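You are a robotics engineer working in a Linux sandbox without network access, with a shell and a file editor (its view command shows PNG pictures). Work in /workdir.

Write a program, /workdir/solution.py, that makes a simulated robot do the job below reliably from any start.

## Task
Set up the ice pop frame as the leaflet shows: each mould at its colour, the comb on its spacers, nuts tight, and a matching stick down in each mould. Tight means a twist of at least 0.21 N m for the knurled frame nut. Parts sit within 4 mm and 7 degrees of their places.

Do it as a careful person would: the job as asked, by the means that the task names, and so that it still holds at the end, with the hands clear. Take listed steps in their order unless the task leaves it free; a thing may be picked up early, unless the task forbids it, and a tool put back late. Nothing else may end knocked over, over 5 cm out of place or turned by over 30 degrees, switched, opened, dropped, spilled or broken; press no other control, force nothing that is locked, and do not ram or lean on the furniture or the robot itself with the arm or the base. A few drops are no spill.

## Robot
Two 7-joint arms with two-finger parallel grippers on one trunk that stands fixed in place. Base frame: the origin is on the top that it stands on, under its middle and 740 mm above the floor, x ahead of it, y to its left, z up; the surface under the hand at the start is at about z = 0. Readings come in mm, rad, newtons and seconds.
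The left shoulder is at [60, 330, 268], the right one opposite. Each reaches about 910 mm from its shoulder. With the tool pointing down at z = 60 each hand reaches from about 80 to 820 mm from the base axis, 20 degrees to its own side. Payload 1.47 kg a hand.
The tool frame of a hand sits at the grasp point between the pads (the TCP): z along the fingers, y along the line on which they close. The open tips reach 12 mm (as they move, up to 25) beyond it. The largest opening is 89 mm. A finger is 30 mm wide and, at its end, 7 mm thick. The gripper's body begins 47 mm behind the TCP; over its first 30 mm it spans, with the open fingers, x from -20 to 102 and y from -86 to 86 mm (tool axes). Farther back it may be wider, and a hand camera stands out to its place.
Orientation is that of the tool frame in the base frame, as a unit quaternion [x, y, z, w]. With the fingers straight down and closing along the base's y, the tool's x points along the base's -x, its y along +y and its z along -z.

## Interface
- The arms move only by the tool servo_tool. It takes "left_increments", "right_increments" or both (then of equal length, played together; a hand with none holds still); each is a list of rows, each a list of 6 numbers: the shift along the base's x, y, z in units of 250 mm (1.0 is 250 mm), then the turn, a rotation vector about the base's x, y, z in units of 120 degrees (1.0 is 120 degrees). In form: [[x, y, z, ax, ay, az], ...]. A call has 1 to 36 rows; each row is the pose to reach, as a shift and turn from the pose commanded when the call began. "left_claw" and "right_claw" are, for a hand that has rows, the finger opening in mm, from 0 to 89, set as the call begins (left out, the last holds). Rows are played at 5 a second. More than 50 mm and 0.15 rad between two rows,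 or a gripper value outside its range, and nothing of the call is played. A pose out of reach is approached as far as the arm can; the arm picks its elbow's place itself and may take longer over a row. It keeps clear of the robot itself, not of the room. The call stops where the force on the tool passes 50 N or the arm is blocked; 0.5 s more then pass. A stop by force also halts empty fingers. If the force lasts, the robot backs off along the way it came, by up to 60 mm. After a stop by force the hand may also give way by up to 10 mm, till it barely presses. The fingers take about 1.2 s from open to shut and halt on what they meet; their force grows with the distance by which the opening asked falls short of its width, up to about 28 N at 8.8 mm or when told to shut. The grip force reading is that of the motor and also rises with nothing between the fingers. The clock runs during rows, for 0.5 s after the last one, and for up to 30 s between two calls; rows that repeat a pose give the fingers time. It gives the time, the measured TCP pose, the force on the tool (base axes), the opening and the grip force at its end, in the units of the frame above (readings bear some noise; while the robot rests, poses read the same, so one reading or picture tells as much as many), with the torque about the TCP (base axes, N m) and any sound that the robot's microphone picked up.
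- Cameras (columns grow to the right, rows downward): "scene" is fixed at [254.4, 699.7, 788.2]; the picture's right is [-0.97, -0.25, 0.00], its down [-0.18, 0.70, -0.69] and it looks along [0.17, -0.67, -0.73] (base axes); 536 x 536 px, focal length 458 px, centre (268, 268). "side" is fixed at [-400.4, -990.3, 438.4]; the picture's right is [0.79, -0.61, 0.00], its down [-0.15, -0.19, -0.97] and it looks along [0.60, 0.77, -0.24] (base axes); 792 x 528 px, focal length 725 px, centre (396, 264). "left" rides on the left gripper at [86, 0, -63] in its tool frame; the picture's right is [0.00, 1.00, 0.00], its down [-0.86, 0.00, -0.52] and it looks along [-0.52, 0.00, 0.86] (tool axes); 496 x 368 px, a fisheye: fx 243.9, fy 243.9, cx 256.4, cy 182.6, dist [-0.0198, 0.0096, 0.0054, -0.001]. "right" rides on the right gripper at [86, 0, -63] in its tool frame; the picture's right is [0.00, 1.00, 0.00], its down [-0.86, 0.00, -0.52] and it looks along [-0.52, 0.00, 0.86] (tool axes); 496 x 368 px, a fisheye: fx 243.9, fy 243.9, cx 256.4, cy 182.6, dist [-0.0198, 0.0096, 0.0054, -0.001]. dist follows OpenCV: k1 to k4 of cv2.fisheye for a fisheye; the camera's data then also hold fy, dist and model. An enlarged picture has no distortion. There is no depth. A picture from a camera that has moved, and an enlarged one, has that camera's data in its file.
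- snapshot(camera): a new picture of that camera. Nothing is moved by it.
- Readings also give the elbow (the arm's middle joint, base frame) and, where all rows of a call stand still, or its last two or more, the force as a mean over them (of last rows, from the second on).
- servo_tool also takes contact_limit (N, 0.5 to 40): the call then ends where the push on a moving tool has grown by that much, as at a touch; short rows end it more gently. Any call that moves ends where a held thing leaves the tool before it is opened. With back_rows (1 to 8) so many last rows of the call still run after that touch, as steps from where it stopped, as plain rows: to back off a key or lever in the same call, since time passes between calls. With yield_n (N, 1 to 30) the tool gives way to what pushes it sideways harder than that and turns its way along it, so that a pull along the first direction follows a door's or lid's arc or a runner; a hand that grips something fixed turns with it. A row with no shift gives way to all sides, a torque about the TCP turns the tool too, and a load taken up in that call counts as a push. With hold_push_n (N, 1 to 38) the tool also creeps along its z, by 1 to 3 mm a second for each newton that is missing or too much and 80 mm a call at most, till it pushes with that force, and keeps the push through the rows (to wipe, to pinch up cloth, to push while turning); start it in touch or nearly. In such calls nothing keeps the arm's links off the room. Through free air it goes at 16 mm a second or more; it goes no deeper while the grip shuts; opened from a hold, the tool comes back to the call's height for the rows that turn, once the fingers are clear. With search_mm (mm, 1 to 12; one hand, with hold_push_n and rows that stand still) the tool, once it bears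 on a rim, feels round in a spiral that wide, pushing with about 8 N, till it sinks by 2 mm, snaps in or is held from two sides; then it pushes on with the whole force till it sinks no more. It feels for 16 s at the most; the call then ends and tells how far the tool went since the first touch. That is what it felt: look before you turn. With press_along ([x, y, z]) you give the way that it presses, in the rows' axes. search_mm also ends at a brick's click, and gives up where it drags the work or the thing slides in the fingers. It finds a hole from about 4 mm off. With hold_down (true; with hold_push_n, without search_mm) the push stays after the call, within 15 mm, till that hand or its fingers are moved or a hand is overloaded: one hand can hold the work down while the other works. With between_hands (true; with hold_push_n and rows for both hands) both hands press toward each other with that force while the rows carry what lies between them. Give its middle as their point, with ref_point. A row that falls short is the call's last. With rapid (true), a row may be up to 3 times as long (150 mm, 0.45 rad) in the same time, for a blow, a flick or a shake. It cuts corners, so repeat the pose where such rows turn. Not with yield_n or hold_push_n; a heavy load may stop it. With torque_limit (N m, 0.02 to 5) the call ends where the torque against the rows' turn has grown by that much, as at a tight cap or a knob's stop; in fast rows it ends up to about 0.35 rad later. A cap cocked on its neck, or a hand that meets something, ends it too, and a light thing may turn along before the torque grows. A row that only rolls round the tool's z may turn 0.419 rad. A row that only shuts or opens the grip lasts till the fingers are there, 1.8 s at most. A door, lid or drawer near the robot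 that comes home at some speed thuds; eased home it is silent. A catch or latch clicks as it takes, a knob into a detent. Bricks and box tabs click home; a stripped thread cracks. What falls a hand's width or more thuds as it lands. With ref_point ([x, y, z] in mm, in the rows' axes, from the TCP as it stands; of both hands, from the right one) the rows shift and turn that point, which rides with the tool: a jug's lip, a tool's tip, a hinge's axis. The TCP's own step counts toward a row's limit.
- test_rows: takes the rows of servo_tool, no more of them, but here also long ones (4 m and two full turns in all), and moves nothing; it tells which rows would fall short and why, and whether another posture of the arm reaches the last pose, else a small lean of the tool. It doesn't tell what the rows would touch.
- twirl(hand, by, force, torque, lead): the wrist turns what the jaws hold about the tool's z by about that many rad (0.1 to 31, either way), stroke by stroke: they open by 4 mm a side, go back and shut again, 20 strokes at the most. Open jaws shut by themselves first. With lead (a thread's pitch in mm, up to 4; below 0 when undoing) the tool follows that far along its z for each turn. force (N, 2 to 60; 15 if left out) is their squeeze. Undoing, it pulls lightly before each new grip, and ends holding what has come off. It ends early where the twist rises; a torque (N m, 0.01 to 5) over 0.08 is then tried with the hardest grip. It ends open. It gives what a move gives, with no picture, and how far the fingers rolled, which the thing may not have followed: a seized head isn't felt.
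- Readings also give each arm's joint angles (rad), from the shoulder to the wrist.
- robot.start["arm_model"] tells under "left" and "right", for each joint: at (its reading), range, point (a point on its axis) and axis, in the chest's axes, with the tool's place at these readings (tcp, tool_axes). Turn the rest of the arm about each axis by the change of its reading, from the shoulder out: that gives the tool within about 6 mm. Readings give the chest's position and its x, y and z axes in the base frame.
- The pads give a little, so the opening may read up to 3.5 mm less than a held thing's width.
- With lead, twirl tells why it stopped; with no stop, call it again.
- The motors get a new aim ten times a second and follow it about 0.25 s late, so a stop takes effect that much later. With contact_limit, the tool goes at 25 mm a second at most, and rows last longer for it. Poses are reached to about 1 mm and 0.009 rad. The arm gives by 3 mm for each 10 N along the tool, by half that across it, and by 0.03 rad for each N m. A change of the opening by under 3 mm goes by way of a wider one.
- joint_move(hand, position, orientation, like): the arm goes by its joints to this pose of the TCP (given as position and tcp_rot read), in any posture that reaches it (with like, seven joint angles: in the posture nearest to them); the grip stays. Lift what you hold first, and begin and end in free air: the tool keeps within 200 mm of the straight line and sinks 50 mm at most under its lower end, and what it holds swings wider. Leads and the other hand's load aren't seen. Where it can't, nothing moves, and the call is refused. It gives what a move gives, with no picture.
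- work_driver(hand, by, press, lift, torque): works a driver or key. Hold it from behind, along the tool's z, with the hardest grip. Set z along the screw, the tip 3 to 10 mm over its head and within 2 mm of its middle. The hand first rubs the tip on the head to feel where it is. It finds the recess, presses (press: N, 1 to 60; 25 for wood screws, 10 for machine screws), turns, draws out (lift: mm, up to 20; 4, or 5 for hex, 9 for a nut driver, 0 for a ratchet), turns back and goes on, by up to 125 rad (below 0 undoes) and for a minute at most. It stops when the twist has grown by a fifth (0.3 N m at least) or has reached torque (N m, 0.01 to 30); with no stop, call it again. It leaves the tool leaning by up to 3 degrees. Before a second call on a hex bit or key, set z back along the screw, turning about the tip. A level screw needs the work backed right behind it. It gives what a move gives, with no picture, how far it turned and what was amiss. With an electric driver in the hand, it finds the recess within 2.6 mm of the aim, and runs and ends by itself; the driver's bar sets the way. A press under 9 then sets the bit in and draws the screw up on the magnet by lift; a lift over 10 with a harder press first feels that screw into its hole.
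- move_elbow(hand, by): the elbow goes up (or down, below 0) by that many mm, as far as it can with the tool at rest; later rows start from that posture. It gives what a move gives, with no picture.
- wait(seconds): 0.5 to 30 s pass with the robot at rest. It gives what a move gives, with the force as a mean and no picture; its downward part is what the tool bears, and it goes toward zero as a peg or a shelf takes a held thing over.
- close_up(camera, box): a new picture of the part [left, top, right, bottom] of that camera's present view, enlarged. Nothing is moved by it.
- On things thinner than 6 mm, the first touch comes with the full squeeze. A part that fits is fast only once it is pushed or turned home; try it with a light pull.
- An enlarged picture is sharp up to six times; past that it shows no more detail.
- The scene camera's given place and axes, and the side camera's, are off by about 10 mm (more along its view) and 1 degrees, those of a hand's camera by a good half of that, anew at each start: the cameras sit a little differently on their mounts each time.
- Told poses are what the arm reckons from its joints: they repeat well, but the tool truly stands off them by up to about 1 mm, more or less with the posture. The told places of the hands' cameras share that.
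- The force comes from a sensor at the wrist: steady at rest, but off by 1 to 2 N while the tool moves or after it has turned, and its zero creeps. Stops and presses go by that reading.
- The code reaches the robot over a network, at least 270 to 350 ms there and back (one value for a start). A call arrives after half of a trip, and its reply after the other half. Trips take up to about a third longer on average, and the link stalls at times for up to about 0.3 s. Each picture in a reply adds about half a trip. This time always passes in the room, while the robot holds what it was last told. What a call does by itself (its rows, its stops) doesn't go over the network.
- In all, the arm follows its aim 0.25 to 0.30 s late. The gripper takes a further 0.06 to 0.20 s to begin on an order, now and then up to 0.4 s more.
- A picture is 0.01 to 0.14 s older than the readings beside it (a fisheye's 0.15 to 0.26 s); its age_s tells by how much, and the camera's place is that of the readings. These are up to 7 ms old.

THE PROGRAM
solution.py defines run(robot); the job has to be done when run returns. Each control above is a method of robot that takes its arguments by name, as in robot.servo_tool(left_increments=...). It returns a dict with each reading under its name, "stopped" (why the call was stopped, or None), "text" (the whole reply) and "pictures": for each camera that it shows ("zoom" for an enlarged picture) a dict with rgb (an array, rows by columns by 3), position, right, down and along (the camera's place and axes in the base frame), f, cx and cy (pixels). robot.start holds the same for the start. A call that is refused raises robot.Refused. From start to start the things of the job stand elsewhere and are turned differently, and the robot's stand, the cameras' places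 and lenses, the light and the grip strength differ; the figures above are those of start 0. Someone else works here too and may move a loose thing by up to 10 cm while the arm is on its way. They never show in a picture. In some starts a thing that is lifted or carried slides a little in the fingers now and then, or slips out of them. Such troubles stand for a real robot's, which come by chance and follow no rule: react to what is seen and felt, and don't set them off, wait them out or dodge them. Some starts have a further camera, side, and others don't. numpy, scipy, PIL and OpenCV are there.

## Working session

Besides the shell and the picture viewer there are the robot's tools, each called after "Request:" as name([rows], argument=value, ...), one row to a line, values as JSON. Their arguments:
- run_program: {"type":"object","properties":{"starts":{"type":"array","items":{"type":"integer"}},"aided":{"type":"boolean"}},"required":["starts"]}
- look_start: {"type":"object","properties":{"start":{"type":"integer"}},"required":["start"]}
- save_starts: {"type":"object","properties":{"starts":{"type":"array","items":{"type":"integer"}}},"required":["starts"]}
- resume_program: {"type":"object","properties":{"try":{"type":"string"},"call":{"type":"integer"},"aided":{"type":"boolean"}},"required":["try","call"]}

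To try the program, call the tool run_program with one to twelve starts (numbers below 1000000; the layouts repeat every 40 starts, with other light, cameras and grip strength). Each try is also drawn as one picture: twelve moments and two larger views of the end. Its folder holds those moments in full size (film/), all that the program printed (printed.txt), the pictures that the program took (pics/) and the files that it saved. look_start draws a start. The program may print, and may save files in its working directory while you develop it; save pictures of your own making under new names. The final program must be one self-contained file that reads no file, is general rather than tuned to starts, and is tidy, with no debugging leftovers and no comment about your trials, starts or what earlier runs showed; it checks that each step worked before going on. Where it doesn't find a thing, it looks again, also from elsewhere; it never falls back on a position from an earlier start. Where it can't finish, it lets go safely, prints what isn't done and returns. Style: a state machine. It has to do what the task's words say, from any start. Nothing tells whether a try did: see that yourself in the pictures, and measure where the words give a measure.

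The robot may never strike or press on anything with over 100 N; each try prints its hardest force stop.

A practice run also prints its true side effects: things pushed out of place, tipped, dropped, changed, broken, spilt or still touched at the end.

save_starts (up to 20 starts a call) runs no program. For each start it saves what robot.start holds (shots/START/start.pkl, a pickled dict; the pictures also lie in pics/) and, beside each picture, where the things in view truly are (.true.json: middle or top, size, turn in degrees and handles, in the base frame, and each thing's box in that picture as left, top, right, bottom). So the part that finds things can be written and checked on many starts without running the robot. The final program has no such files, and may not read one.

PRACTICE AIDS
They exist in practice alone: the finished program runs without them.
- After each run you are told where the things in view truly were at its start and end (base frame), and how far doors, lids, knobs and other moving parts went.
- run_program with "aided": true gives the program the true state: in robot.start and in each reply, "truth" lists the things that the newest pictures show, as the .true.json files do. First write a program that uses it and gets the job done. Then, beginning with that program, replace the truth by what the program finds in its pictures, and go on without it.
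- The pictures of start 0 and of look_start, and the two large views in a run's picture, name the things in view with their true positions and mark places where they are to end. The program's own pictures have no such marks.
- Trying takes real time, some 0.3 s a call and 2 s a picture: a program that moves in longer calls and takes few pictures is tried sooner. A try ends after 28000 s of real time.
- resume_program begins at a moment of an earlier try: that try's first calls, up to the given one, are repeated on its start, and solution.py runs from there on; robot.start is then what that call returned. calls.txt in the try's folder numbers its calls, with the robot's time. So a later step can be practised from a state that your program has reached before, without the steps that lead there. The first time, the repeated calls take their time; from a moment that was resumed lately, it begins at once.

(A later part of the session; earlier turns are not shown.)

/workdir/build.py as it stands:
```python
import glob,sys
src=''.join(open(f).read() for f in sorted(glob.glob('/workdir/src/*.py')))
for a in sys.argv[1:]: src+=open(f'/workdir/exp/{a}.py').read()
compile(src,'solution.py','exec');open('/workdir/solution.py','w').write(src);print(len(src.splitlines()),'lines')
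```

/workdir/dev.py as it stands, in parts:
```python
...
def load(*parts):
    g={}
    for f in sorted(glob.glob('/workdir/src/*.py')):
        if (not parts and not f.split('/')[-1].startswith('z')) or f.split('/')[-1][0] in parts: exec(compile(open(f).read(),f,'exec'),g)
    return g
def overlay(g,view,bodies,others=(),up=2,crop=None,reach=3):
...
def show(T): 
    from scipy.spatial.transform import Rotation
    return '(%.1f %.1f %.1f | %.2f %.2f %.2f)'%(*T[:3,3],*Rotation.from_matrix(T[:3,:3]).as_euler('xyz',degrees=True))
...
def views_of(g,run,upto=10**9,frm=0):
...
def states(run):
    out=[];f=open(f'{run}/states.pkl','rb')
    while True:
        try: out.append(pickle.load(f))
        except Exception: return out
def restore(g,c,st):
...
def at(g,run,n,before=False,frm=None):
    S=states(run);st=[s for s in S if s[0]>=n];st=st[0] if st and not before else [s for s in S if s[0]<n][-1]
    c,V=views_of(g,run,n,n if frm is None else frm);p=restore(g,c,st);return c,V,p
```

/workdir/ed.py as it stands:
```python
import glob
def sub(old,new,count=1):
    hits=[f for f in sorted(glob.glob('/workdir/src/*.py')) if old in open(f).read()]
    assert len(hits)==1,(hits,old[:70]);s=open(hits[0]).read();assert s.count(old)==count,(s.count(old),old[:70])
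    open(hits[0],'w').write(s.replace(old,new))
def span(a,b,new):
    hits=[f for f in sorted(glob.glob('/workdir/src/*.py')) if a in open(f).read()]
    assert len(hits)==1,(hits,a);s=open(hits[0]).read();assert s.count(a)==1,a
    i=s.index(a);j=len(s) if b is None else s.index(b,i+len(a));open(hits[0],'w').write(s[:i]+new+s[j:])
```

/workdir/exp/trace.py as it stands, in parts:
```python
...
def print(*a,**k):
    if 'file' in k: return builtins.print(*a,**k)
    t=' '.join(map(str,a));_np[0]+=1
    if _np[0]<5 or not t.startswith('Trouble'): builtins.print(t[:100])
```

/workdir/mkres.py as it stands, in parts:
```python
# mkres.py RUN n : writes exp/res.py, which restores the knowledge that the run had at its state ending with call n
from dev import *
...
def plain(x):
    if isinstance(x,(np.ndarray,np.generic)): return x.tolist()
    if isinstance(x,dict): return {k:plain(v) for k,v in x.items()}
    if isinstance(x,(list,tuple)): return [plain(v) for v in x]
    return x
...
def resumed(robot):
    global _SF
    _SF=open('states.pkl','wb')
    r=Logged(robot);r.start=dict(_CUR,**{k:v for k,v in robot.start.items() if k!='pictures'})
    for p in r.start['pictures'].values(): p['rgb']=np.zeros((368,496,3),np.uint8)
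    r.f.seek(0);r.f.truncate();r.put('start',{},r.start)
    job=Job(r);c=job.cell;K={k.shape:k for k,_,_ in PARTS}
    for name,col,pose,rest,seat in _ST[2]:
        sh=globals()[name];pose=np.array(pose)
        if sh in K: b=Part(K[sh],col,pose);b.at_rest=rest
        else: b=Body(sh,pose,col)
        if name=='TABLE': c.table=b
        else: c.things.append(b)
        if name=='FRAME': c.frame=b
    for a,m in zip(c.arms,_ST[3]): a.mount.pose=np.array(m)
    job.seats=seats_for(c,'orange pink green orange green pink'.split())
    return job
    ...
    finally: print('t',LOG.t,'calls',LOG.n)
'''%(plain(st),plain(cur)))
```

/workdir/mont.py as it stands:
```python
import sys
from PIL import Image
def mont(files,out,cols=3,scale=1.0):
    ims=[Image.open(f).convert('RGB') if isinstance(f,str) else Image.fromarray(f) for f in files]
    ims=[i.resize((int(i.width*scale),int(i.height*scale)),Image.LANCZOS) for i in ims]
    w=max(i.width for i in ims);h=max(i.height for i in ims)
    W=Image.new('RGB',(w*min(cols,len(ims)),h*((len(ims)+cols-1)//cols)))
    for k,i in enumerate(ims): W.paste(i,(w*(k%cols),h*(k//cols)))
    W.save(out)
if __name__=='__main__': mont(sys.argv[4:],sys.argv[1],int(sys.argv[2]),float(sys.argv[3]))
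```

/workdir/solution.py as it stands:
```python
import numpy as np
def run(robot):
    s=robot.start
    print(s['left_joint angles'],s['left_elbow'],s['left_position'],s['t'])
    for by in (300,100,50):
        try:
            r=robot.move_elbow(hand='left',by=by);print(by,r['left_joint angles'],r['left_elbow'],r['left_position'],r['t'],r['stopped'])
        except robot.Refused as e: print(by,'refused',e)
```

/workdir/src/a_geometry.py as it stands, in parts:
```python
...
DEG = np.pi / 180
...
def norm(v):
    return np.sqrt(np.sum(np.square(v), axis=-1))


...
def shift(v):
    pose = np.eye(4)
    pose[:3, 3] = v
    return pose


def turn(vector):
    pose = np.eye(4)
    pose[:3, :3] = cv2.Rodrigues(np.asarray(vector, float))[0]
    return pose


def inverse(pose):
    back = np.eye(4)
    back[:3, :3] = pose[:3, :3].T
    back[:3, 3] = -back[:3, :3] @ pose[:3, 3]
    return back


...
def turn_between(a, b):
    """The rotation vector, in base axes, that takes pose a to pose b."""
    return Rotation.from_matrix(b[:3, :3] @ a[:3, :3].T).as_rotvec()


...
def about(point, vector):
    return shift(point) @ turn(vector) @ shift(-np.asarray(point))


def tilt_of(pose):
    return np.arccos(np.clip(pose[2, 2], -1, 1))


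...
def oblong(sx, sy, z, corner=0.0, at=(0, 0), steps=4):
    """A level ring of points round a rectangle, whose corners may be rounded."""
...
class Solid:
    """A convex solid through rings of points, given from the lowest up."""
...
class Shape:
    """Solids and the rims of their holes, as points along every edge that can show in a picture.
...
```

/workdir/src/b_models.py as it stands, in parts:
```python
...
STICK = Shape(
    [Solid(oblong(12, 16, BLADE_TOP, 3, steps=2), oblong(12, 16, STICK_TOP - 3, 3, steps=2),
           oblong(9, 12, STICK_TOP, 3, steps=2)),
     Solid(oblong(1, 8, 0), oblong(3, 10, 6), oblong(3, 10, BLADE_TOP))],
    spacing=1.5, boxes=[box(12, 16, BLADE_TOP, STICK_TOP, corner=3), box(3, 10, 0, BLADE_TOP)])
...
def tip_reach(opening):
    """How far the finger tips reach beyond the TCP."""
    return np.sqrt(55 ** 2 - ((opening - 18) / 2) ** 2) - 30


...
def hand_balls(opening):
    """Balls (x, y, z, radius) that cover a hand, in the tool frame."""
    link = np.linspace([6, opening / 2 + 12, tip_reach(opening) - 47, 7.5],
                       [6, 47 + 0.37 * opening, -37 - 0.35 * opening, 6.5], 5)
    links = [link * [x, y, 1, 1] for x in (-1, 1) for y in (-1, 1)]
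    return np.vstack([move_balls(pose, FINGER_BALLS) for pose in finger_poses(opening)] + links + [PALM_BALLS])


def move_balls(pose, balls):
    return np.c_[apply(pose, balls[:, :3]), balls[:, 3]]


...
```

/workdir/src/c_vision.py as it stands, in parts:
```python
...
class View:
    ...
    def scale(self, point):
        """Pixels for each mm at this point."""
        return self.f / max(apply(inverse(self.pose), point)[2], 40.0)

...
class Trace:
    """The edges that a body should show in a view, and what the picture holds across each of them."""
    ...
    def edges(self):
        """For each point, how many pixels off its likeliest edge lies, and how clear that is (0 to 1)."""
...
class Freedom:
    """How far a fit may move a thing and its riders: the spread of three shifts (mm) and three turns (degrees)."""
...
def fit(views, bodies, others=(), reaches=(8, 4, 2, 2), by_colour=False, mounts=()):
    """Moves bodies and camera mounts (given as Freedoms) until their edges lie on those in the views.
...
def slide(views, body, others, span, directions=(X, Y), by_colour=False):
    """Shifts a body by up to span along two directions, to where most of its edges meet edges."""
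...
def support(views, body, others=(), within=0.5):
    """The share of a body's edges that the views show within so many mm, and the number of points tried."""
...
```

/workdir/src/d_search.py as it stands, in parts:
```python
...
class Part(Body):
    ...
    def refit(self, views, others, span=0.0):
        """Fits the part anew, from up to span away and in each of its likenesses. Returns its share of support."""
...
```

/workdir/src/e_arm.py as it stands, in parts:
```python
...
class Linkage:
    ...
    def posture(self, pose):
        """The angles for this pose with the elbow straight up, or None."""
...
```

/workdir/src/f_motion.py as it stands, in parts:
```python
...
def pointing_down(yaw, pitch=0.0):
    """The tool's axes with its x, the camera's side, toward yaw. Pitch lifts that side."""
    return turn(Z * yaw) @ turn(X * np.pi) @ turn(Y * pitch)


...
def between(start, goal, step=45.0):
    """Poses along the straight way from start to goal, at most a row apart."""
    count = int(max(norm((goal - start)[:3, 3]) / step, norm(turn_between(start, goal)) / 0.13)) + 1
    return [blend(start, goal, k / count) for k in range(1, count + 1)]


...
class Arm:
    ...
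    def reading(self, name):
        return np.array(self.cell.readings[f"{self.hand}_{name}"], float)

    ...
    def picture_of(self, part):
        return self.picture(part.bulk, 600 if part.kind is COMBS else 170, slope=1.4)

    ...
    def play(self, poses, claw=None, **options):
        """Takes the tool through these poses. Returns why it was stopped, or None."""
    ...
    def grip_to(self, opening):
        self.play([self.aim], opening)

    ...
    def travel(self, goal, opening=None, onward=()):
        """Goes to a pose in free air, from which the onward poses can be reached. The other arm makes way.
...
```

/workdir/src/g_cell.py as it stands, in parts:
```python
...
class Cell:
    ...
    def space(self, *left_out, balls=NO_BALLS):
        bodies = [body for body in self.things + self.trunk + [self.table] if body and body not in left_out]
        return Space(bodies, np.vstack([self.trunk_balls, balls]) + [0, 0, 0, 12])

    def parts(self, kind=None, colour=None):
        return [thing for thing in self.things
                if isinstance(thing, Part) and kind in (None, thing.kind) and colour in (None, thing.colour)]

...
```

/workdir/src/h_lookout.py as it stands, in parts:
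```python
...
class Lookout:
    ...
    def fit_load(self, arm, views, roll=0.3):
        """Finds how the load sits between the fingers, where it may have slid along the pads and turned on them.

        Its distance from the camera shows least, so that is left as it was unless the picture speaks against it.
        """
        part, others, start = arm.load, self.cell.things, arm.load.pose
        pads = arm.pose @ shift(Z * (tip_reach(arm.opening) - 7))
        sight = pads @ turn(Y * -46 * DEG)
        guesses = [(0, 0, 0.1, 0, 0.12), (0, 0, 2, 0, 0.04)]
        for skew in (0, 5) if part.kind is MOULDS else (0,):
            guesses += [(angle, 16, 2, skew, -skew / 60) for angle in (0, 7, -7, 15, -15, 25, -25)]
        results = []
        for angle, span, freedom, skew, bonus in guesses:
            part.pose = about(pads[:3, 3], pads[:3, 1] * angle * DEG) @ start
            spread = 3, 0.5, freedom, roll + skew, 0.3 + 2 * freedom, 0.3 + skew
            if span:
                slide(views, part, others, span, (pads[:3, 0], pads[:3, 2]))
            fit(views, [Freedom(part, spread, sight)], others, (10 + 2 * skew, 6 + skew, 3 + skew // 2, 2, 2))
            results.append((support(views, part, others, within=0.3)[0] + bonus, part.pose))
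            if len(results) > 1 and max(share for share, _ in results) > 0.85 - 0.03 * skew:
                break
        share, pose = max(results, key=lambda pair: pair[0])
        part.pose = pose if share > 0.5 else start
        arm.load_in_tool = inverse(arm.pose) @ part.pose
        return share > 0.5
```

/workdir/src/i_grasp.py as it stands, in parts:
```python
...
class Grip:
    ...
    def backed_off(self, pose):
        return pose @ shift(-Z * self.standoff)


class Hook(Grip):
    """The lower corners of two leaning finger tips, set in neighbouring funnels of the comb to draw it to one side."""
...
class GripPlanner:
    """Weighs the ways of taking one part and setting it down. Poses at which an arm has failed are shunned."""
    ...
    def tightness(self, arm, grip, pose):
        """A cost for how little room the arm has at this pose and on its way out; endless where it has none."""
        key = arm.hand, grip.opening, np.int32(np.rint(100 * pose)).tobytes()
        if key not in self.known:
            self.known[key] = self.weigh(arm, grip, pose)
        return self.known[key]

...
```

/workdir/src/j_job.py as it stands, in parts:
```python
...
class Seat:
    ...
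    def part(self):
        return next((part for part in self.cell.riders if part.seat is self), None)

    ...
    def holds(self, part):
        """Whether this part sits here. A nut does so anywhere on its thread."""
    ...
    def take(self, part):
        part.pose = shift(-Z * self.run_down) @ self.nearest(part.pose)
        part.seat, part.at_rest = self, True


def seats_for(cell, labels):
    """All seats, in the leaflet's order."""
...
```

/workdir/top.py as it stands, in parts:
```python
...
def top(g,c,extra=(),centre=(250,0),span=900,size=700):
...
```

```bash
cd /workdir && cat > d35.py <<'E'
from dev import *
import sys
g=load();globals().update(g)
run=sys.argv[1];n=int(sys.argv[2])
S=states(run)
k=[i for i,s in enumerate(S) if s[0]==n and s[1]=='aim'][0];prev,st=S[k-1],S[k]
c,V=views_of(g,run,st[0],st[0]-1);part=restore(g,c,prev)
arm=V[0].arm;start=part.pose;others=c.things;views=V[::-1]
pads = arm.pose @ shift(Z * (tip_reach(arm.opening) - 7));sight = pads @ turn(Y * -46 * DEG)
ims=[]
for angle,span,freedom in [(0,0,.1),(0,0,2),(-7,16,2)]:
    part.pose = about(pads[:3, 3], pads[:3, 1] * angle * DEG) @ start
    if span: slide(views, part, others, span, (pads[:3, 0], pads[:3, 2]))
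    fit(views, [Freedom(part, (3,.5,freedom,.3,.3+2*freedom,.3), sight)], others, (10,6,3,2,2))
    print(show(inverse(arm.pose)@part.pose),[support([v],part,others,.3) for v in views])
    ims.append(overlay(g,views[0],[part],others,up=3,crop=600))
cv2.imwrite('v/a.png',np.hstack(ims)[...,::-1])
E
python3 d35.py runs/025_start58 336
```

```text
(-0.6 -0.2 110.2 | -179.95 0.48 179.93) [(np.float64(0.5254901960784314), 255), (np.float64(0.6431372549019608), 255)]
(-1.2 -0.4 111.1 | 179.95 0.20 179.95) [(np.float64(0.5703125), 256), (np.float64(0.6640625), 256)]
(-5.4 -0.4 108.2 | -179.97 4.81 179.86) [(np.float64(0.5952380952380952), 252), (np.float64(0.8134920634920635), 252)]
```

View /workdir/v/a.png

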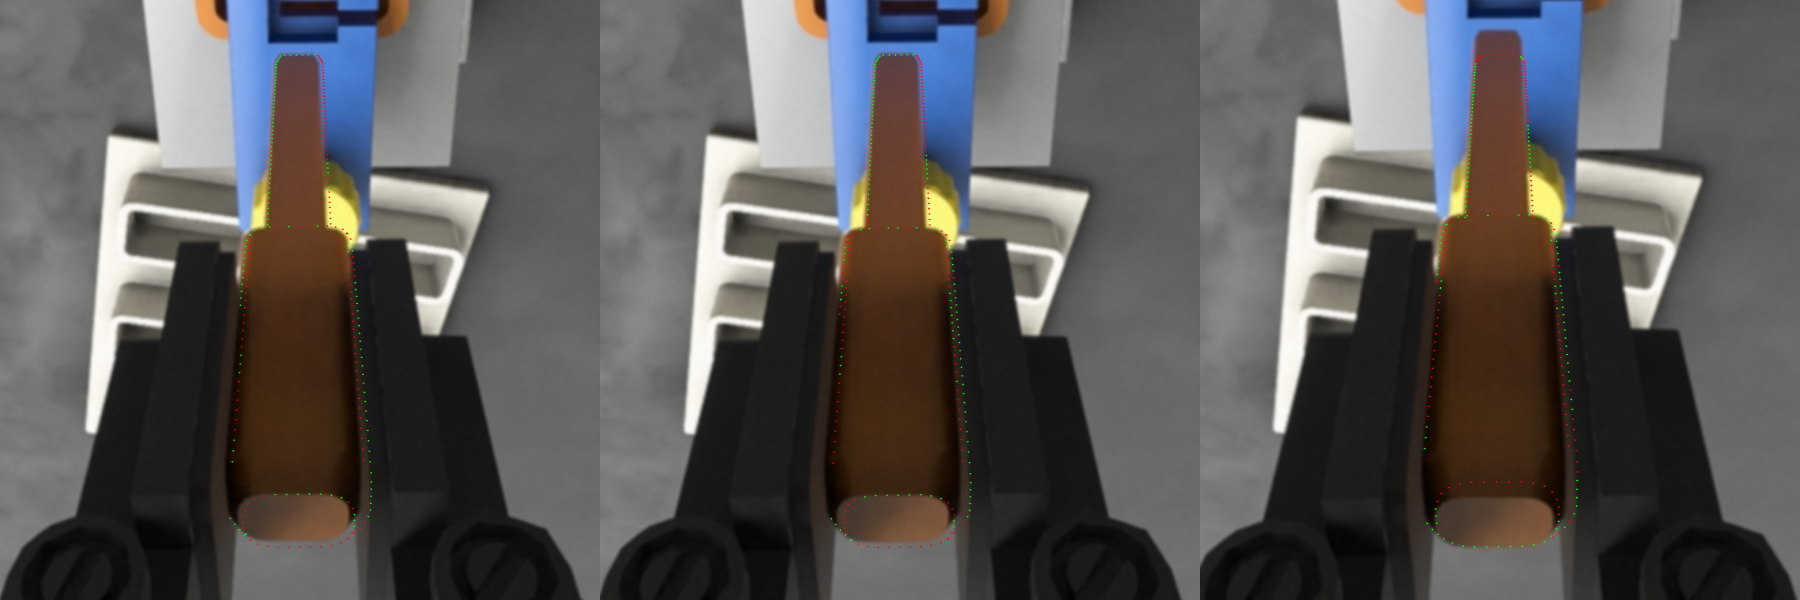

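```bash
cd /workdir && sed -n '/^def support/,$p' src/c_vision.py && cat > d36.py <<'E'
from dev import *
import sys
g=load();globals().update(g)
def sup(views,body,others,within):
    F=np.zeros(2);T=np.zeros(2)
    for view in views:
        trace=Trace(view,body,others,int(np.clip(1.5*within*view.scale(body.middle),4,12)))
        if len(trace.index):
            o,c=trace.edges();ok=(c>0)&(np.abs(o)<np.maximum(1.2,within*norm(trace.gain)))
            w=trace.across**2;F+=ok@w;T+=w.sum(0)
    return F/np.maximum(T,1)
def one(run):
    S=states(run);out=[]
    for prev,st in zip(S,S[1:]):
        if st[1]!='aim': continue
        c,V=views_of(g,run,st[0],st[0]-1);part=restore(g,c,prev)
        arm=V[0].arm;start=part.pose;others=c.things;views=V[::-1]
        pads = arm.pose @ shift(Z * (tip_reach(arm.opening) - 7))
        sight = pads @ turn(Y * -46 * DEG);R=[]
        for angle, span, freedom, skew in [(0,0,.1,0),(0,0,2,0)]+[(a,16,2,0) for a in (0,7,-7,15,-15)]:
            part.pose = about(pads[:3, 3], pads[:3, 1] * angle * DEG) @ start;roll=.3
            spread = 3, 0.5, freedom, roll + skew, 0.3 + 2 * freedom, 0.3 + skew
            if span: slide(views, part, others, span, (pads[:3, 0], pads[:3, 2]))
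            fit(views, [Freedom(part, spread, sight)], others, (10 + 2 * skew, 6 + skew, 3 + skew // 2, 2, 2))
            I=inverse(arm.pose);A,B=I@start,I@part.pose
            R.append([*(B[:3,3]-A[:3,3]),*turn_between(A,B)/DEG,support(views, part, others, within=0.3)[0],*sup(views,part,others,.3),*sup(views,part,others,.6)])
        out.append((run,st[0],part.kind.name,np.array(R)))
    return out
from multiprocessing import Pool
with Pool(2) as p: pickle.dump(sum(p.map(one,sys.argv[1:],1),[]),open('v/loads.pkl','wb'))
E
time python3 d36.py runs/025_start{48,58,57,64,68,44} runs/024_start4*
```

```text
def support(views, body, others=(), within=0.5):
    """The share of a body's edges that the views show within so many mm, and the number of points tried."""
    found = tried = 0
    for view in views:
        trace = Trace(view, body, others, int(np.clip(1.5 * within * view.scale(body.middle), 4, 12)))
        if len(trace.index):
            offsets, clear = trace.edges()
            found += np.sum((clear > 0) & (np.abs(offsets) < np.maximum(1.2, within * norm(trace.gain))))
            tried += len(offsets)
    return found / max(tried, 1), tried
real	1m6.913s
user	2m9.439s
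sys	0m0.406s
```

```bash
cd /workdir && cat > d37.py <<'E'
import pickle,numpy as np
np.set_printoptions(precision=2,suppress=True,linewidth=200)
D=pickle.load(open('v/loads.pkl','rb'))
for name,f in dict(old=lambda R:R[:,6],bal3=lambda R:(R[:,7]+R[:,8])/2,bal6=lambda R:(R[:,9]+R[:,10])/2,mix=lambda R:(R[:,7]+R[:,8]+R[:,9]+R[:,10])/4,cross=lambda R:(R[:,8]+R[:,10])/2).items():
    print(name)
    for kind in 'mould spacer comb nut stick'.split():
        s0=[];adv=[]
        for run,n,k,R in D:
            if k!=kind: continue
            s=f(R);far=(np.linalg.norm(R[:,:3]-R[0,:3],axis=1)>2)|(abs(R[:,4]-R[0,4])>3)
            s0.append(s[0]);adv.append((s[far].max(initial=0)-s[0]))
        print('  ',kind,len(s0),np.percentile(s0,[0,5,50]),np.sort(adv)[-5:])
E
python3 d37.py
```

```text
old
   mould 44 [0.44 0.46 0.68] [0.32 0.36 0.4  0.41 0.43]
   spacer 14 [0.57 0.58 0.76] [-0.09 -0.09 -0.05  0.    0.02]
   comb 8 [0.7  0.71 0.85] [-0.43 -0.4  -0.35 -0.34 -0.28]
   nut 14 [0.63 0.72 0.91] [-0.17 -0.16 -0.15 -0.03  0.2 ]
   stick 71 [0.47 0.56 0.71] [0.12 0.13 0.14 0.17 0.2 ]
bal3
   mould 44 [0.4  0.45 0.66] [0.29 0.37 0.41 0.43 0.44]
   spacer 14 [0.57 0.57 0.73] [-0.08 -0.08 -0.02 -0.01  0.03]
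   comb 8 [0.69 0.69 0.83] [-0.44 -0.37 -0.34 -0.34 -0.3 ]
   nut 14 [0.54 0.68 0.91] [-0.15 -0.14 -0.12  0.06  0.2 ]
   stick 71 [0.39 0.55 0.69] [0.12 0.14 0.16 0.18 0.21]
bal6
   mould 44 [0.51 0.62 0.84] [0.28 0.29 0.3  0.38 0.42]
   spacer 14 [0.75 0.76 0.84] [-0.06 -0.05 -0.03 -0.03  0.08]
   comb 8 [0.78 0.79 0.89] [-0.44 -0.43 -0.41 -0.4  -0.38]
   nut 14 [0.75 0.88 0.97] [-0.05 -0.05 -0.05 -0.03  0.04]
   stick 71 [0.58 0.72 0.79] [0.1  0.11 0.14 0.18 0.23]
mix
   mould 44 [0.46 0.55 0.75] [0.26 0.29 0.36 0.39 0.43]
   spacer 14 [0.66 0.67 0.79] [-0.08 -0.06 -0.03  0.    0.03]
   comb 8 [0.74 0.74 0.85] [-0.44 -0.39 -0.38 -0.36 -0.36]
   nut 14 [0.65 0.78 0.94] [-0.1  -0.09 -0.09  0.    0.12]
   stick 71 [0.49 0.65 0.75] [0.11 0.12 0.13 0.16 0.22]
cross
   mould 44 [0.59 0.62 0.83] [0.25 0.27 0.3  0.31 0.34]
   spacer 14 [0.68 0.71 0.9 ] [-0.16 -0.13 -0.03 -0.03  0.12]
   comb 8 [0.63 0.66 0.81] [-0.4  -0.35 -0.34 -0.29 -0.29]
   nut 14 [0.85 0.88 0.97] [-0.19 -0.16 -0.16 -0.13  0.11]
   stick 71 [0.36 0.6  0.72] [0.15 0.23 0.24 0.27 0.28]
```

```bash
cd /workdir && cat >> d37.py <<'E'
for run,n,k,R in D:
    s=(R[:,7]+R[:,8]+R[:,9]+R[:,10])/4;far=(np.linalg.norm(R[:,:3]-R[0,:3],axis=1)>2)|(abs(R[:,4]-R[0,4])>3)
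    if k in('stick','nut') and s[far].max(initial=0)-s[0]>.08:
        j=np.argmax(s*far);print(run[5:],n,k,R[0,[0,2,4,7,8]],R[1,[0,2,4,7,8]],R[j,[0,2,4,7,8]])
E
python3 d37.py | tail -n +31
```

```text
025_start64 391 stick [-1.02 -0.56 -0.29  0.64  0.55] [-2.44  1.84  0.45  0.61  0.72] [-2.75  2.45  0.79  0.57  0.8 ]
025_start64 514 stick [-0.58  0.92 -0.83  0.67  0.45] [-2.34  1.84  0.55  0.7   0.67] [ 0.05  4.7  -1.85  0.77  0.67]
025_start68 377 stick [-0.31 -0.07 -0.14  0.51  0.28] [-0.74  1.77  0.92  0.58  0.27] [-1.79  3.68  0.09  0.6   0.46]
025_start68 432 stick [1.98 0.65 0.73 0.57 0.65] [1.09 3.07 2.9  0.67 0.59] [-5.15  3.21 -1.75  0.72  0.92]
025_start68 593 stick [-0.4  -0.28 -1.24  0.57  0.46] [-1.74  0.74 -1.45  0.66  0.56] [ 0.85  2.07 -0.24  0.8   0.59]
025_start68 663 stick [ 0.21  0.41 -0.11  0.48  0.54] [-3.01  1.73 -0.72  0.61  0.63] [-3.31  2.43 -0.41  0.62  0.63]
025_start44 226 nut [0.27 0.26 0.51 0.71 0.81] [-1.5   1.7  -0.27  0.93  0.99] [-1.66  1.83 -0.38  0.94  0.99]
024_start49 440 stick [-1.03 -0.03 -0.61  0.82  0.56] [-0.57  2.28  1.43  0.76  0.86] [-0.57  2.28  1.43  0.76  0.86]
```

```bash
cd /workdir && sed -n '/^def oblong/,/^class Solid/p' src/a_geometry.py && cat > d38.py <<'E'
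from dev import *
import sys
g=load();globals().update(g)
cases=[]
for run in sys.argv[1:]:
    S=states(run);k=0
    for prev,st in zip(S,S[1:]):
        if st[1]!='aim' or prev[4] is None or prev[2][prev[4]][0]!='STICK' or tilt_of(prev[2][prev[4]][2])>.1: continue
        k+=1
        if k%2: continue
        c,V=views_of(g,run,st[0],st[0]-1);part=restore(g,c,prev);cases.append((V[0].arm,part,part.pose,c.things,V[::-1]))
print(len(cases))
def shape(p):
    bw,bt,tw,tt,th,hw,ht,hc,cw,ct,ch,BT,ST=p
    return Shape([Solid(oblong(ht, hw, BT, hc, steps=2), oblong(ht, hw, ST - ch, hc, steps=2),oblong(ct, cw, ST, min(hc,ct/2-.2), steps=2)),
     Solid(oblong(tt, tw, 0), oblong(bt, bw, th), oblong(bt, bw, BT))],spacing=1.5)
def score(p):
    sh=shape(p);t=[]
    for arm,part,start,others,views in cases:
        part.shape=sh;part.pose=start
        sight = arm.pose @ shift(Z * (tip_reach(arm.opening) - 7)) @ turn(Y * -46 * DEG)
        fit(views[:1], [Freedom(part, (3,.5,.1,.3,.5,.3), sight)], [], (6,3,2))
        tr=Trace(views[0],part,[],4);o,c=tr.edges();w=tr.across**2;ok=(c>0)*np.exp(-o**2/2)
        t.append((ok@w/w.sum(0)).mean())
    return np.mean(t)
p=np.array([10,3,8,1,6,16,12,3,12,9,3,71,116.]);best=score(p);print(best)
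from multiprocessing import Pool
with Pool(2) as P:
  for step in (.8,.4,.4):
    for k in range(len(p)):
        while True:
            Q=[p+s*step*np.eye(len(p))[k] for s in(-1,1)];r=P.map(score,Q)
            if max(r)>best+.001: best=max(r);p=Q[np.argmax(r)]
            else: break
    print(step,best,p.round(1))
E
time python3 d38.py runs/024_start* 
```

```text
def oblong(sx, sy, z, corner=0.0, at=(0, 0), steps=4):
    """A level ring of points round a rectangle, whose corners may be rounded."""
    ring = []
    for k, (u, v) in enumerate([(1, 1), (-1, 1), (-1, -1), (1, -1)]):
        for a in (k + np.linspace(0, 1, steps + 1 if corner else 1)) * np.pi / 2:
            ring.append([at[0] + u * (sx / 2 - corner) + corner * np.cos(a),
                         at[1] + v * (sy / 2 - corner) + corner * np.sin(a), z])
    return np.array(ring)


def circle(diameter, z, at=(0, 0), steps=28):
    a = np.arange(steps) * 2 * np.pi / steps
    return np.c_[at[0] + diameter / 2 * np.cos(a), at[1] + diameter / 2 * np.sin(a), np.full(steps, z)]


class Solid:
27
0.5993980110673865
0.8 0.729793507057636 [ 10.    1.4   8.    1.    6.   16.8  10.4   3.   12.    8.2   3.8  71.
 116. ]
0.4 0.7614855005336814 [ 10.    1.4   7.6  -0.2   6.   16.8  10.4   3.   12.    8.2   3.8  71.
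 116. ]
0.4 0.7679176736470011 [ 10.    0.2   7.6  -0.2   6.   16.8  10.4   3.   12.    8.2   3.8  71.
 116. ]
real	0m13.999s
user	0m24.210s
sys	0m0.286s
```

```bash
cd /workdir && python3 - <<'E'
s=open('d38.py').read()
a=s.index('def shape');b=s.index('def score')
s=s[:a]+'''def shape(p):
    bw,tw,th,hc,cw,ct,ch,lw,lt,lh,BT,ST=p
    return Shape([Solid(oblong(lt, lw, BT, min(hc,lt/2-.2), steps=2),oblong(12, 16, BT+lh, hc, steps=2), oblong(12, 16, ST - ch, hc, steps=2),oblong(ct, cw, ST, min(hc,ct/2-.2), steps=2)),
     Solid(oblong(.6, tw, 0,.2,steps=1), oblong(3, bw, th,1.4,steps=1), oblong(3, bw, BT,1.4,steps=1))],spacing=1.5)
'''+s[b:]
s=s.replace("[10,3,8,1,6,16,12,3,12,9,3,71,116.]","[10,7.6,6,3,12,8.4,3.4,13,9,2,71,116.]")
open('d38.py','w').write(s)
E
time python3 d38.py runs/024_start*;  python3 d38.py runs/022_start{4[24-9],5*,7*}
```

```text
27
0.4925676185054084
0.8 0.6022111825042891 [ 10.    7.6   6.    2.2  11.2   7.6   4.2  13.   11.4   1.2  71.  116. ]
0.4 0.6359952161288293 [ 10.    8.    6.    1.8  11.2   8.    4.6  13.   11.    1.2  71.  116. ]
0.4 0.6385185495126644 [ 10.    8.    6.    1.8  11.2   8.    5.   13.   11.    1.2  71.  116. ]
24
0.5037006478930742
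0.8 0.5542359187806198 [ 10.    7.6   4.4   3.   12.    8.4   3.4  13.   12.2   1.2  71.  116. ]
0.4 0.5839960651706367 [  9.6   7.6   4.4   3.   12.    8.    3.4  13.4  11.8   0.8  71.  116. ]
0.4 0.5896512378911022 [  9.6   7.6   4.4   3.   12.    8.    3.4  13.4  11.    0.8  71.  116. ]
real	0m14.573s
user	0m25.567s
sys	0m0.247s
```

```bash
cd /workdir && python3 - <<'E'
s=open('d38.py').read()
a=s.index('def shape');b=s.index('def score')
s=s[:a]+'''def shape(p):
    bw,tw,th,hc,cw,ct,ch,lw,lt,hw,ht=p;BT,ST=71,116
    return Shape([Solid(oblong(lt, lw, BT, hc, steps=2), oblong(ht, hw, ST - ch, hc, steps=2),oblong(ct, cw, ST, min(hc,ct/2-.2), steps=2)),
     Solid(oblong(.5, tw, 0), oblong(1.6, bw, th), oblong(1.6, bw, BT))],spacing=1.5)
'''+s[b:]
s=s.replace("[10,7.6,6,3,12,8.4,3.4,13,9,2,71,116.]","[10,7.6,6,3,12,8.4,3.4,16,12,16,12.]")
open('d38.py','w').write(s)
E
python3 d38.py runs/024_start*;  python3 d38.py runs/022_start{4[24-9],5*,7*}
```

```text
27
0.6415908511498611
0.8 0.6958661824048308 [10.   7.6  6.   3.8 12.   8.4  4.2 16.8 11.2 16.8 12.8]
0.4 0.7316568396138308 [10.   7.6  6.   3.4 12.   8.4  4.6 16.8 11.2 16.8 12.8]
0.4 0.7584318671099614 [10.   7.6  6.   3.4 12.4  8.   5.  16.8 11.2 16.8 12.4]
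24
0.6153773067933773
0.8 0.651042112858406 [10.   7.6  6.   3.  11.2  8.4  4.2 16.  11.2 16.  12. ]
0.4 0.7118039816063404 [ 9.6  7.6  6.   3.  12.   8.   4.6 16.  11.2 17.6 11.6]
0.4 0.7249449824733292 [ 9.6  7.6  6.   3.  12.4  8.   6.2 16.  11.2 17.6 11.6]
```

```bash
cd /workdir && python3 - <<'E'
from ed import *
sub('''    [Solid(oblong(12, 16, BLADE_TOP, 3, steps=2), oblong(12, 16, STICK_TOP - 3, 3, steps=2),
           oblong(9, 12, STICK_TOP, 3, steps=2)),
     Solid(oblong(1, 8, 0), oblong(3, 10, 6), oblong(3, 10, BLADE_TOP))],''','''    [Solid(oblong(11.2, 16.4, BLADE_TOP, 3, steps=2), oblong(12, 16.4, STICK_TOP - 4.6, 3, steps=2),
           oblong(8.2, 12.2, STICK_TOP, 3, steps=2)),
     Solid(oblong(0.5, 7.6, 0), oblong(1.6, 9.8, 6), oblong(1.6, 9.8, BLADE_TOP))],''')
E
python3 d36.py runs/025_start{48,58,57,64,68,44} runs/024_start* && python3 d37.py
```

```text
old
   mould 105 [0.3  0.45 0.73] [0.4  0.41 0.42 0.43 0.51]
   spacer 32 [0.57 0.6  0.8 ] [-0.05 -0.01  0.    0.02  0.06]
   comb 17 [0.7  0.73 0.84] [-0.34 -0.33 -0.31 -0.28  0.19]
   nut 33 [0.63 0.72 0.91] [-0.16 -0.15 -0.13 -0.03  0.2 ]
   stick 119 [0.49 0.6  0.78] [0.11 0.12 0.13 0.17 0.2 ]
bal3
   mould 105 [0.3  0.44 0.71] [0.4  0.41 0.43 0.44 0.47]
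   spacer 32 [0.57 0.58 0.78] [-0.02 -0.01 -0.01  0.03  0.06]
   comb 17 [0.69 0.7  0.83] [-0.34 -0.34 -0.3  -0.28  0.16]
   nut 33 [0.54 0.71 0.91] [-0.14 -0.12 -0.09  0.06  0.2 ]
   stick 119 [0.4  0.65 0.77] [0.08 0.14 0.2  0.2  0.2 ]
bal6
   mould 105 [0.46 0.58 0.87] [0.38 0.38 0.42 0.45 0.47]
   spacer 32 [0.75 0.77 0.89] [-0.03 -0.03 -0.    0.    0.08]
   comb 17 [0.78 0.8  0.89] [-0.4  -0.38 -0.35 -0.34  0.13]
   nut 33 [0.75 0.9  0.97] [-0.05 -0.05 -0.05 -0.03  0.04]
   stick 119 [0.6  0.74 0.86] [0.08 0.12 0.15 0.18 0.22]
mix
   mould 105 [0.38 0.52 0.78] [0.37 0.39 0.43 0.43 0.47]
   spacer 32 [0.66 0.68 0.84] [-0.03 -0.02  0.    0.03  0.03]
   comb 17 [0.74 0.75 0.86] [-0.36 -0.36 -0.34 -0.32  0.15]
   nut 33 [0.65 0.8  0.93] [-0.09 -0.09 -0.08  0.    0.12]
   stick 119 [0.5  0.7  0.81] [0.08 0.13 0.18 0.19 0.21]
cross
   mould 105 [0.31 0.6  0.84] [0.31 0.34 0.49 0.53 0.66]
   spacer 32 [0.68 0.75 0.92] [-0.03 -0.03  0.01  0.02  0.12]
   comb 17 [0.63 0.65 0.85] [-0.34 -0.29 -0.29 -0.26  0.08]
   nut 33 [0.85 0.89 0.95] [-0.19 -0.16 -0.16 -0.13  0.11]
   stick 119 [0.34 0.6  0.83] [0.11 0.11 0.13 0.35 0.35]
025_start57 385 stick [ 0.35 -0.41 -0.46  0.59  0.86] [ 2.19 -1.37  0.21  0.67  0.94] [ 2.23 -1.39  0.22  0.67  0.94]
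025_start64 391 stick [-0.9  -0.3  -0.37  0.64  0.69] [-2.13  1.23  0.18  0.74  0.89] [-2.31  1.44  0.27  0.75  0.86]
025_start68 377 stick [ 0.32  0.72 -0.23  0.53  0.27] [0.79 2.65 2.13 0.64 0.38] [-0.75  3.05 -0.02  0.58  0.62]
025_start68 432 stick [-0.05  0.88 -0.5   0.72  0.57] [-3.68  0.6  -3.18  0.79  0.72] [-4.08  1.44 -2.58  0.8   0.91]
025_start68 593 stick [-0.17 -0.06 -1.09  0.51  0.61] [-0.47 -1.35 -1.71  0.51  0.65] [ 6.24 10.84  4.93  0.81  0.71]
025_start44 226 nut [0.27 0.26 0.51 0.71 0.81] [-1.5   1.7  -0.27  0.93  0.99] [-1.66  1.83 -0.38  0.94  0.99]
```

```bash
cd /workdir && python3 - <<'E'
from ed import *
span('def support(views',None,'''def support(views, body, others=(), within=0.5, evenly=False):
    """The share of a body's edges that the views show within so many mm, and the number of points tried.

    Taken evenly, the edges that run across the picture count as much in all as those that run down it.
    """
    found, tried = np.zeros((2, 2))
    for view in views:
        trace = Trace(view, body, others, int(np.clip(1.5 * within * view.scale(body.middle), 4, 12)))
        if len(trace.index):
            offsets, clear = trace.edges()
            found += ((clear > 0) & (np.abs(offsets) < np.maximum(1.2, within * norm(trace.gain)))) @ trace.across ** 2
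            tried += np.sum(trace.across ** 2, axis=0)
    return np.mean(found / np.maximum(tried, 1)) if evenly else found.sum() / max(tried.sum(), 1), tried.sum()
''')
sub("support(views, part, others, within=0.3)[0] + bonus","support(views, part, others, 0.4, evenly=True)[0] + bonus")
sub("> 0.85 - 0.03 * skew","> 0.88 - 0.03 * skew")
E
cat top.py cache.py; tail -5 runs/025_start60/notes.txt | cut -c1-200; python3 - <<'E'
from dev import *
from top import top
g=load();c,V,p=at(g,'runs/025_start60',264,True)
for b in c.things: print([k for k,v in g.items() if v is b.shape][0],b.colour,show(b.pose))
top(g,c,None,(170,-270),500,600)
E
```

```text
import numpy as np,cv2
def top(g,c,extra=(),centre=(250,0),span=900,size=700):
    im=np.full((size,size,3),60,np.uint8);k=size/span
    P=lambda p:np.int32(np.stack([size/2-(p[...,1]-centre[1])*k,size/2-(p[...,0]-centre[0])*k],-1))
    col=dict(orange=(255,140,0),pink=(255,90,160),green=(60,200,90),blue=(60,110,255),yellow=(240,220,40),white=(240,240,240))
    for b in [c.table]+sorted(c.things,key=lambda b:b.heights.max()):
        for s in b.shape.solids: cv2.polylines(im,[cv2.convexHull(P(g['apply'](b.pose,s.corners)))],True,col.get(b.colour,(170,170,170)),1,cv2.LINE_AA)
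    for b in c.trunk_balls: cv2.circle(im,tuple(P(b)),int(b[3]*k),(110,110,110),1)
    for b in extra: cv2.circle(im,tuple(P(b)),int(b[3]*k),(255,60,60),1)
    return im
from dev import *
import os
def cell(g,run):
    """the cell after the survey of that run"""
    f=f'{run}/states.pkl'
    if not os.path.exists(f):
        globals().update(g);c,V=views_of(g,run);Lk=Lookout(c)
        F=[View(p,Mount()) for n,p in c.robot.start['pictures'].items() if n not in HANDS]
        c.table=table=find_table(V[:2]+F,[a.linkage.shoulder for a in c.arms]);G=Ground(table.pose,TABLE_SIZE,5.0)
        comb=find_part(V,COMBS,'blue',G,[],0);M=[Freedom(a.mount,(4,4,10,.7,.7,.7),np.eye(4)) for a in c.arms]
        fit(V,[Freedom(comb,ON_TABLE)],[],(12,8,5,3),True,M)
        K=c.things=[comb];c.frame=find_fixture(V,FRAME,table,K);K.append(c.frame)
        fit(V,[Freedom(b,ON_TABLE) for b in K],K,(4,3,2,2),mounts=M);comb.refit(V,K);Lk.find_missing(V);Lk.look=lambda *a,**k:None
        try: Lk.read_labels(V)
        except Trouble: pass
        pickle.dump((V[-1].n,'survey',[(next(k for k,v in g.items() if v is b.shape),b.colour,b.pose,getattr(b,'at_rest',None),False) for b in c.things+[c.table]],[a.mount.pose for a in c.arms],None),open(f,'wb'))
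    st=states(run)[0];c,V=views_of(g,run,st[0],st[0]+1);restore(g,c,st);return c
368   878   recover cpu 1.0
368   878 TROUBLE choose the yellow nut can't be gripped as it seems to lie
376   902     frame True [0.1 -0.1 0.1|0.0 -0.0 -0.1] 0.96 1295
376   902   recover cpu 1.0
376   902   give_up cpu 0.0
FRAME None (392.3 83.7 -0.2 | 0.00 -0.00 -84.28)
COMB blue (392.8 84.3 101.8 | 0.00 -0.00 -84.37)
LEAFLET None (545.6 25.1 -0.0 | 0.00 0.00 -87.27)
RACK white (359.9 385.4 0.0 | -0.00 -0.00 90.03)
HOLDER white (251.3 -247.3 0.0 | 0.00 0.00 88.73)
MOULD orange (380.7 202.6 9.8 | -0.00 0.00 95.68)
MOULD orange (395.2 59.7 9.8 | -0.00 0.00 95.85)
MOULD pink (404.3 -36.4 9.8 | -0.00 0.00 95.78)
MOULD pink (385.5 154.9 9.8 | -0.00 0.00 95.65)
MOULD green (400.1 11.6 9.8 | -0.00 0.00 95.98)
MOULD green (390.1 107.4 9.8 | -0.00 0.00 95.58)
SPACER white (375.3 252.9 79.8 | 0.00 0.00 -161.28)
SPACER white (409.1 -85.8 79.8 | 0.00 -0.00 -82.28)
NUT yellow (375.5 252.8 117.4 | 0.00 0.00 139.72)
NUT yellow (139.8 -270.9 0.0 | 0.00 -0.00 -143.02)
STICK orange (219.6 -295.8 4.0 | 0.00 0.00 94.74)
STICK orange (281.9 -200.4 4.0 | 0.00 0.00 95.73)
STICK pink (221.0 -247.6 4.0 | 0.00 0.00 84.69)
STICK pink (280.6 -248.7 4.0 | 0.00 0.00 84.82)
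STICK green (279.6 -297.3 4.0 | 0.00 0.00 95.65)
STICK green (222.0 -199.4 4.0 | 0.00 0.00 86.23)Traceback (most recent call last):
  File "<stdin>", line 5, in <module>
  File "/workdir/top.py", line 9, in top
    for b in extra: cv2.circle(im,tuple(P(b)),int(b[3]*k),(255,60,60),1)
             ^^^^^
TypeError: 'NoneType' object is not iterable
```

```bash
cd /workdir && python3 - <<'E'
s=open('mkres.py').read()
s=s.replace("job.seats=seats_for(c,'orange pink green orange green pink'.split())","c.seats=seats_for(c,%r)\n    for seat, part in itertools.product(c.seats, c.parts()):\n        if not seat.part and not part.seat and seat.holds(part):\n            if seat.kind is NUTS: seat.run_down=seat.pose[2,3]-part.pose[2,3];seat.tight=seat.run_down>7\n            seat.take(part)")
s=s.replace("%(plain(st),plain(cur)))","%(plain(st),plain(cur),labels(run)))")
open('mkres.py','w').write(s)
open('dev.py','a').write('''
def labels(run):
    import re
    d={int(x):c for c,x in re.findall(r'-> (\\w+) mould at ([-+]\\d+) mm',open(f'{run}/notes.txt').read())}
    rest=[c for c in ('orange','pink','green') for _ in range(2-list(d.values()).count(c))]
    return [d[x] if x in d else rest.pop() for x in (-120,-72,-24,24,72,120)]
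''')
E
python3 mkres.py runs/025_start60 264; cat > exp/x2.py <<'E'
def run(robot):
    job=resumed(robot);c=job.cell
    nut=[p for p in c.parts(NUTS) if not p.seat][0]
    P=GripPlanner(c,nut,[])
    best=None
    for arm in c.arms:
      for yaw in range(60,130,10):
        for lean in (10,20,30,40):
            g=Hook(0,1,22,1);g.width=g.opening=0.0
            pose=shift(nut.pose[:3,3]+Z*(18+4.5)-turn(Z*yaw*DEG)[:3,0]*0)@pointing_down(yaw*DEG,lean*DEG)@shift([10.5,0,4.5-tip_reach(0)])
            t=P.tightness(arm,g,pose)+lean/10
            if t<np.inf and (best is None or t<best[0]): best=(t,arm,yaw,lean,pose,g)
    print(best[:4]);t,arm,yaw,lean,pose,g=best
    arm.grip_to(0)
    arm.travel(g.backed_off(pose))
    print(arm.play(between(arm.aim,shift(Z*4)@pose)+[shift(Z*h)@pose for h in (2,0,-2,-4)],contact_limit=3),_d(pose,arm.pose),arm.reading('wrist_force'))
    d=turn(Z*yaw*DEG)[:3,0]
    print(arm.play([arm.aim]*3+between(arm.aim,shift(d*40)@arm.aim,5),hold_push_n=5,press_along=[0,0,-1]),_d(pose,arm.pose),arm.reading('wrist_force'))
    arm.aim=arm.pose
    arm.play(between(arm.aim,g.backed_off(arm.aim),20),40)
    nut.refit([arm.picture_of(nut)],c.things,span=45)
    print(_sh(nut.pose))
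E
python3 build.py logtail trace res x2
```

```text
state 264 check t 588.9
2362 lines
```

Request:
resume_program(try="runs/025_start60", call=264)

```text
start 60: the program crashed; ended at 590 s after 0 calls; force stops 0; side effects: none; picture: runs/027_start60/film.png
truly, at the start (base frame, mm): ice pop frame middle [392.0, 84.0, 65.0], turned -84.0 degrees; orange pop mould middle [403.0, 385.0, 50.0], turned -90.0 degrees; pink pop mould middle [317.0, 325.0, 50.0], turned -90.0 degrees; green pop mould middle [255.0, 557.0, 42.0], turned -5.0 degrees; orange pop mould middle [317.0, 385.0, 50.0], turned -90.0 degrees; green pop mould middle [533.0, 286.0, 42.0], turned 50.0 degrees; pink pop mould middle [416.0, 536.0, 42.0], turned -83.0 degrees; orange pop stick middle [220.0, -295.0, 62.0], turned -91.0 degrees; pink pop stick middle [281.0, -248.0, 62.0], turned -91.0 degrees; green pop stick middle [280.0, -296.0, 62.0], turned -91.0 degrees; orange pop stick middle [282.0, -200.0, 62.0], turned -91.0 degrees; green pop stick middle [222.0, -199.0, 62.0], turned -91.0 degrees; pink pop stick middle [221.0, -247.0, 62.0], turned -91.0 degrees; stick comb middle [257.0, 35.0, 6.0], turned -79.0 degrees; spacer middle [168.0, 223.0, 11.0], turned 4.0 degrees; spacer middle [158.0, -74.0, 11.0], turned 82.0 degrees
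truly, at the end (base frame, mm): ice pop frame middle [392.0, 84.0, 65.0], turned -84.0 degrees; orange pop mould middle [396.0, 60.0, 52.0], turned -84.0 degrees; pink pop mould middle [405.0, -36.0, 52.0], turned -84.0 degrees; green pop mould middle [390.0, 108.0, 52.0], turned -84.0 degrees; orange pop mould middle [381.0, 203.0, 52.0], turned -84.0 degrees; green pop mould middle [401.0, 12.0, 52.0], turned 96.0 degrees; pink pop mould middle [386.0, 155.0, 52.0], turned -84.0 degrees; orange pop stick middle [220.0, -295.0, 62.0], turned -91.0 degrees; pink pop stick middle [281.0, -248.0, 62.0], turned -91.0 degrees; green pop stick middle [280.0, -296.0, 62.0], turned -91.0 degrees; orange pop stick middle [282.0, -200.0, 62.0], turned -91.0 degrees; green pop stick middle [222.0, -199.0, 62.0], turned -91.0 degrees; pink pop stick middle [221.0, -247.0, 62.0], turned -91.0 degrees; stick comb middle [393.0, 85.0, 108.0], turned -84.0 degrees; spacer middle [375.0, 253.0, 91.0], turned -12.0 degrees; spacer middle [410.0, -85.0, 91.0], turned 98.0 degrees
Traceback (most recent call last):
  File "solution.py", line 2353, in run
    print(best[:4]);t,arm,yaw,lean,pose,g=best
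          ~~~~^^^^
TypeError: 'NoneType' object is not subscriptable
```

```bash
cd /workdir && cat > d39.py <<'E'
from dev import *
g=load();globals().update(g)
c,V,p=at(g,'runs/025_start60',264)
nut=[p for p in c.parts(NUTS) if not p.seat][0];P=GripPlanner(c,nut,[])
for yaw in range(60,140,15):
    for lean in (10,20,30,40,50):
        pose=shift(nut.pose[:3,3]+Z*(18+4.5))@pointing_down(yaw*DEG,lean*DEG)@shift([10.5,0,4.5-tip_reach(0)])
        B=move_balls(pose,hand_balls(0.));G=[P.space.gap(b[None]) for b in B];k=np.argmin(G)
        s=''
        for arm in c.arms:
            j=arm.linkage.posture(shift(Z*8)@pose);s+=' %s'%(None if j is None else round(arm.gap(P.space,j,hand_balls(0.)),1))
        print(yaw,lean,round(G[k],1),hand_balls(0.)[k].round(),B[k].round(),s)
E
python3 d39.py
```

```text
60 10 -42.7 [   0.    0. -205.   43.] [ 125. -296.  246.   43.]  -42.7 None
60 20 -63.9 [   0.    0. -245.   43.] [  99. -341.  275.   43.]  -62.3 None
60 30 -77.7 [   0.    0. -205.   43.] [  88. -360.  222.   43.]  -81.9 None
60 40 -74.0 [   0.    0. -135.   43.] [  94. -350.  148.   43.]  None None
60 50 -70.3 [   0.    0. -135.   43.] [  84. -368.  130.   43.]  None None
75 10 -35.7 [   0.    0. -205.   43.] [ 132. -299.  246.   43.]  -35.7 None
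75 20 -45.6 [   0.    0. -205.   43.] [ 122. -336.  237.   43.]  -45.7 None
75 30 -55.0 [   0.    0. -205.   43.] [ 113. -371.  222.   43.]  None None
75 40 -53.1 [   0.    0. -170.   43.] [ 110. -381.  175.   43.]  None None
75 50 -54.1 [   0.    0. -135.   43.] [ 111. -379.  130.   43.]  None None
90 10 -32.3 [  0. -20. -98.  29.] [ 120. -281.  140.   29.]  None None
90 20 -34.3 [  0. -20. -98.  29.] [ 120. -301.  137.   29.]  None None
90 30 -34.3 [  0. -20. -98.  29.] [ 120. -321.  130.   29.]  None None
90 40 -35.8 [ -6. -38. -33.   7.] [ 102. -302.   66.    7.]  None None
90 50 -41.9 [ -6. -47. -37.   6.] [  93. -311.   62.    6.]  None None
105 10 -32.8 [  0. -31. -66.  22.] [ 111. -283.  109.   22.]  None None
105 20 -30.7 [ -6. -38. -33.   7.] [ 106. -294.   74.    7.]  None None
105 30 -30.6 [ -6. -47. -37.   6.] [ 101. -307.   74.    6.]  None None
105 40 -34.2 [ -6. -47. -37.   6.] [ 103. -315.   69.    6.]  None None
105 50 -32.9 [  6. -47. -37.   6.] [ 103. -315.   72.    6.]  None None
120 10 -31.9 [  0. -31. -66.  22.] [ 115. -290.  109.   22.]  -31.9 None
120 20 -27.1 [ -6. -47. -37.   6.] [ 107. -308.   77.    6.]  -24.5 None
120 30 -25.8 [ -6. -47. -37.   6.] [ 111. -316.   74.    6.]  None None
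120 40 -26.1 [  6. -47. -37.   6.] [ 111. -315.   77.    6.]  None None
120 50 -21.6 [  6. -47. -37.   6.] [ 116. -323.   72.    6.]  None None
135 10 -27.0 [  6. -38. -33.   7.] [ 108. -293.   78.    7.]  -26.0 None
135 20 -23.0 [  6. -47. -37.   6.] [ 109. -307.   81.    6.]  -19.2 None
135 30 -20.6 [  6. -47. -37.   6.] [ 117. -314.   80.    6.]  -16.6 None
135 40 -17.8 [  0.  20. -98.  29.] [ 202. -305.  119.   29.]  None None
135 50 -15.4 [  0.  20. -98.  29.] [ 213. -316.  106.   29.]  None None
```

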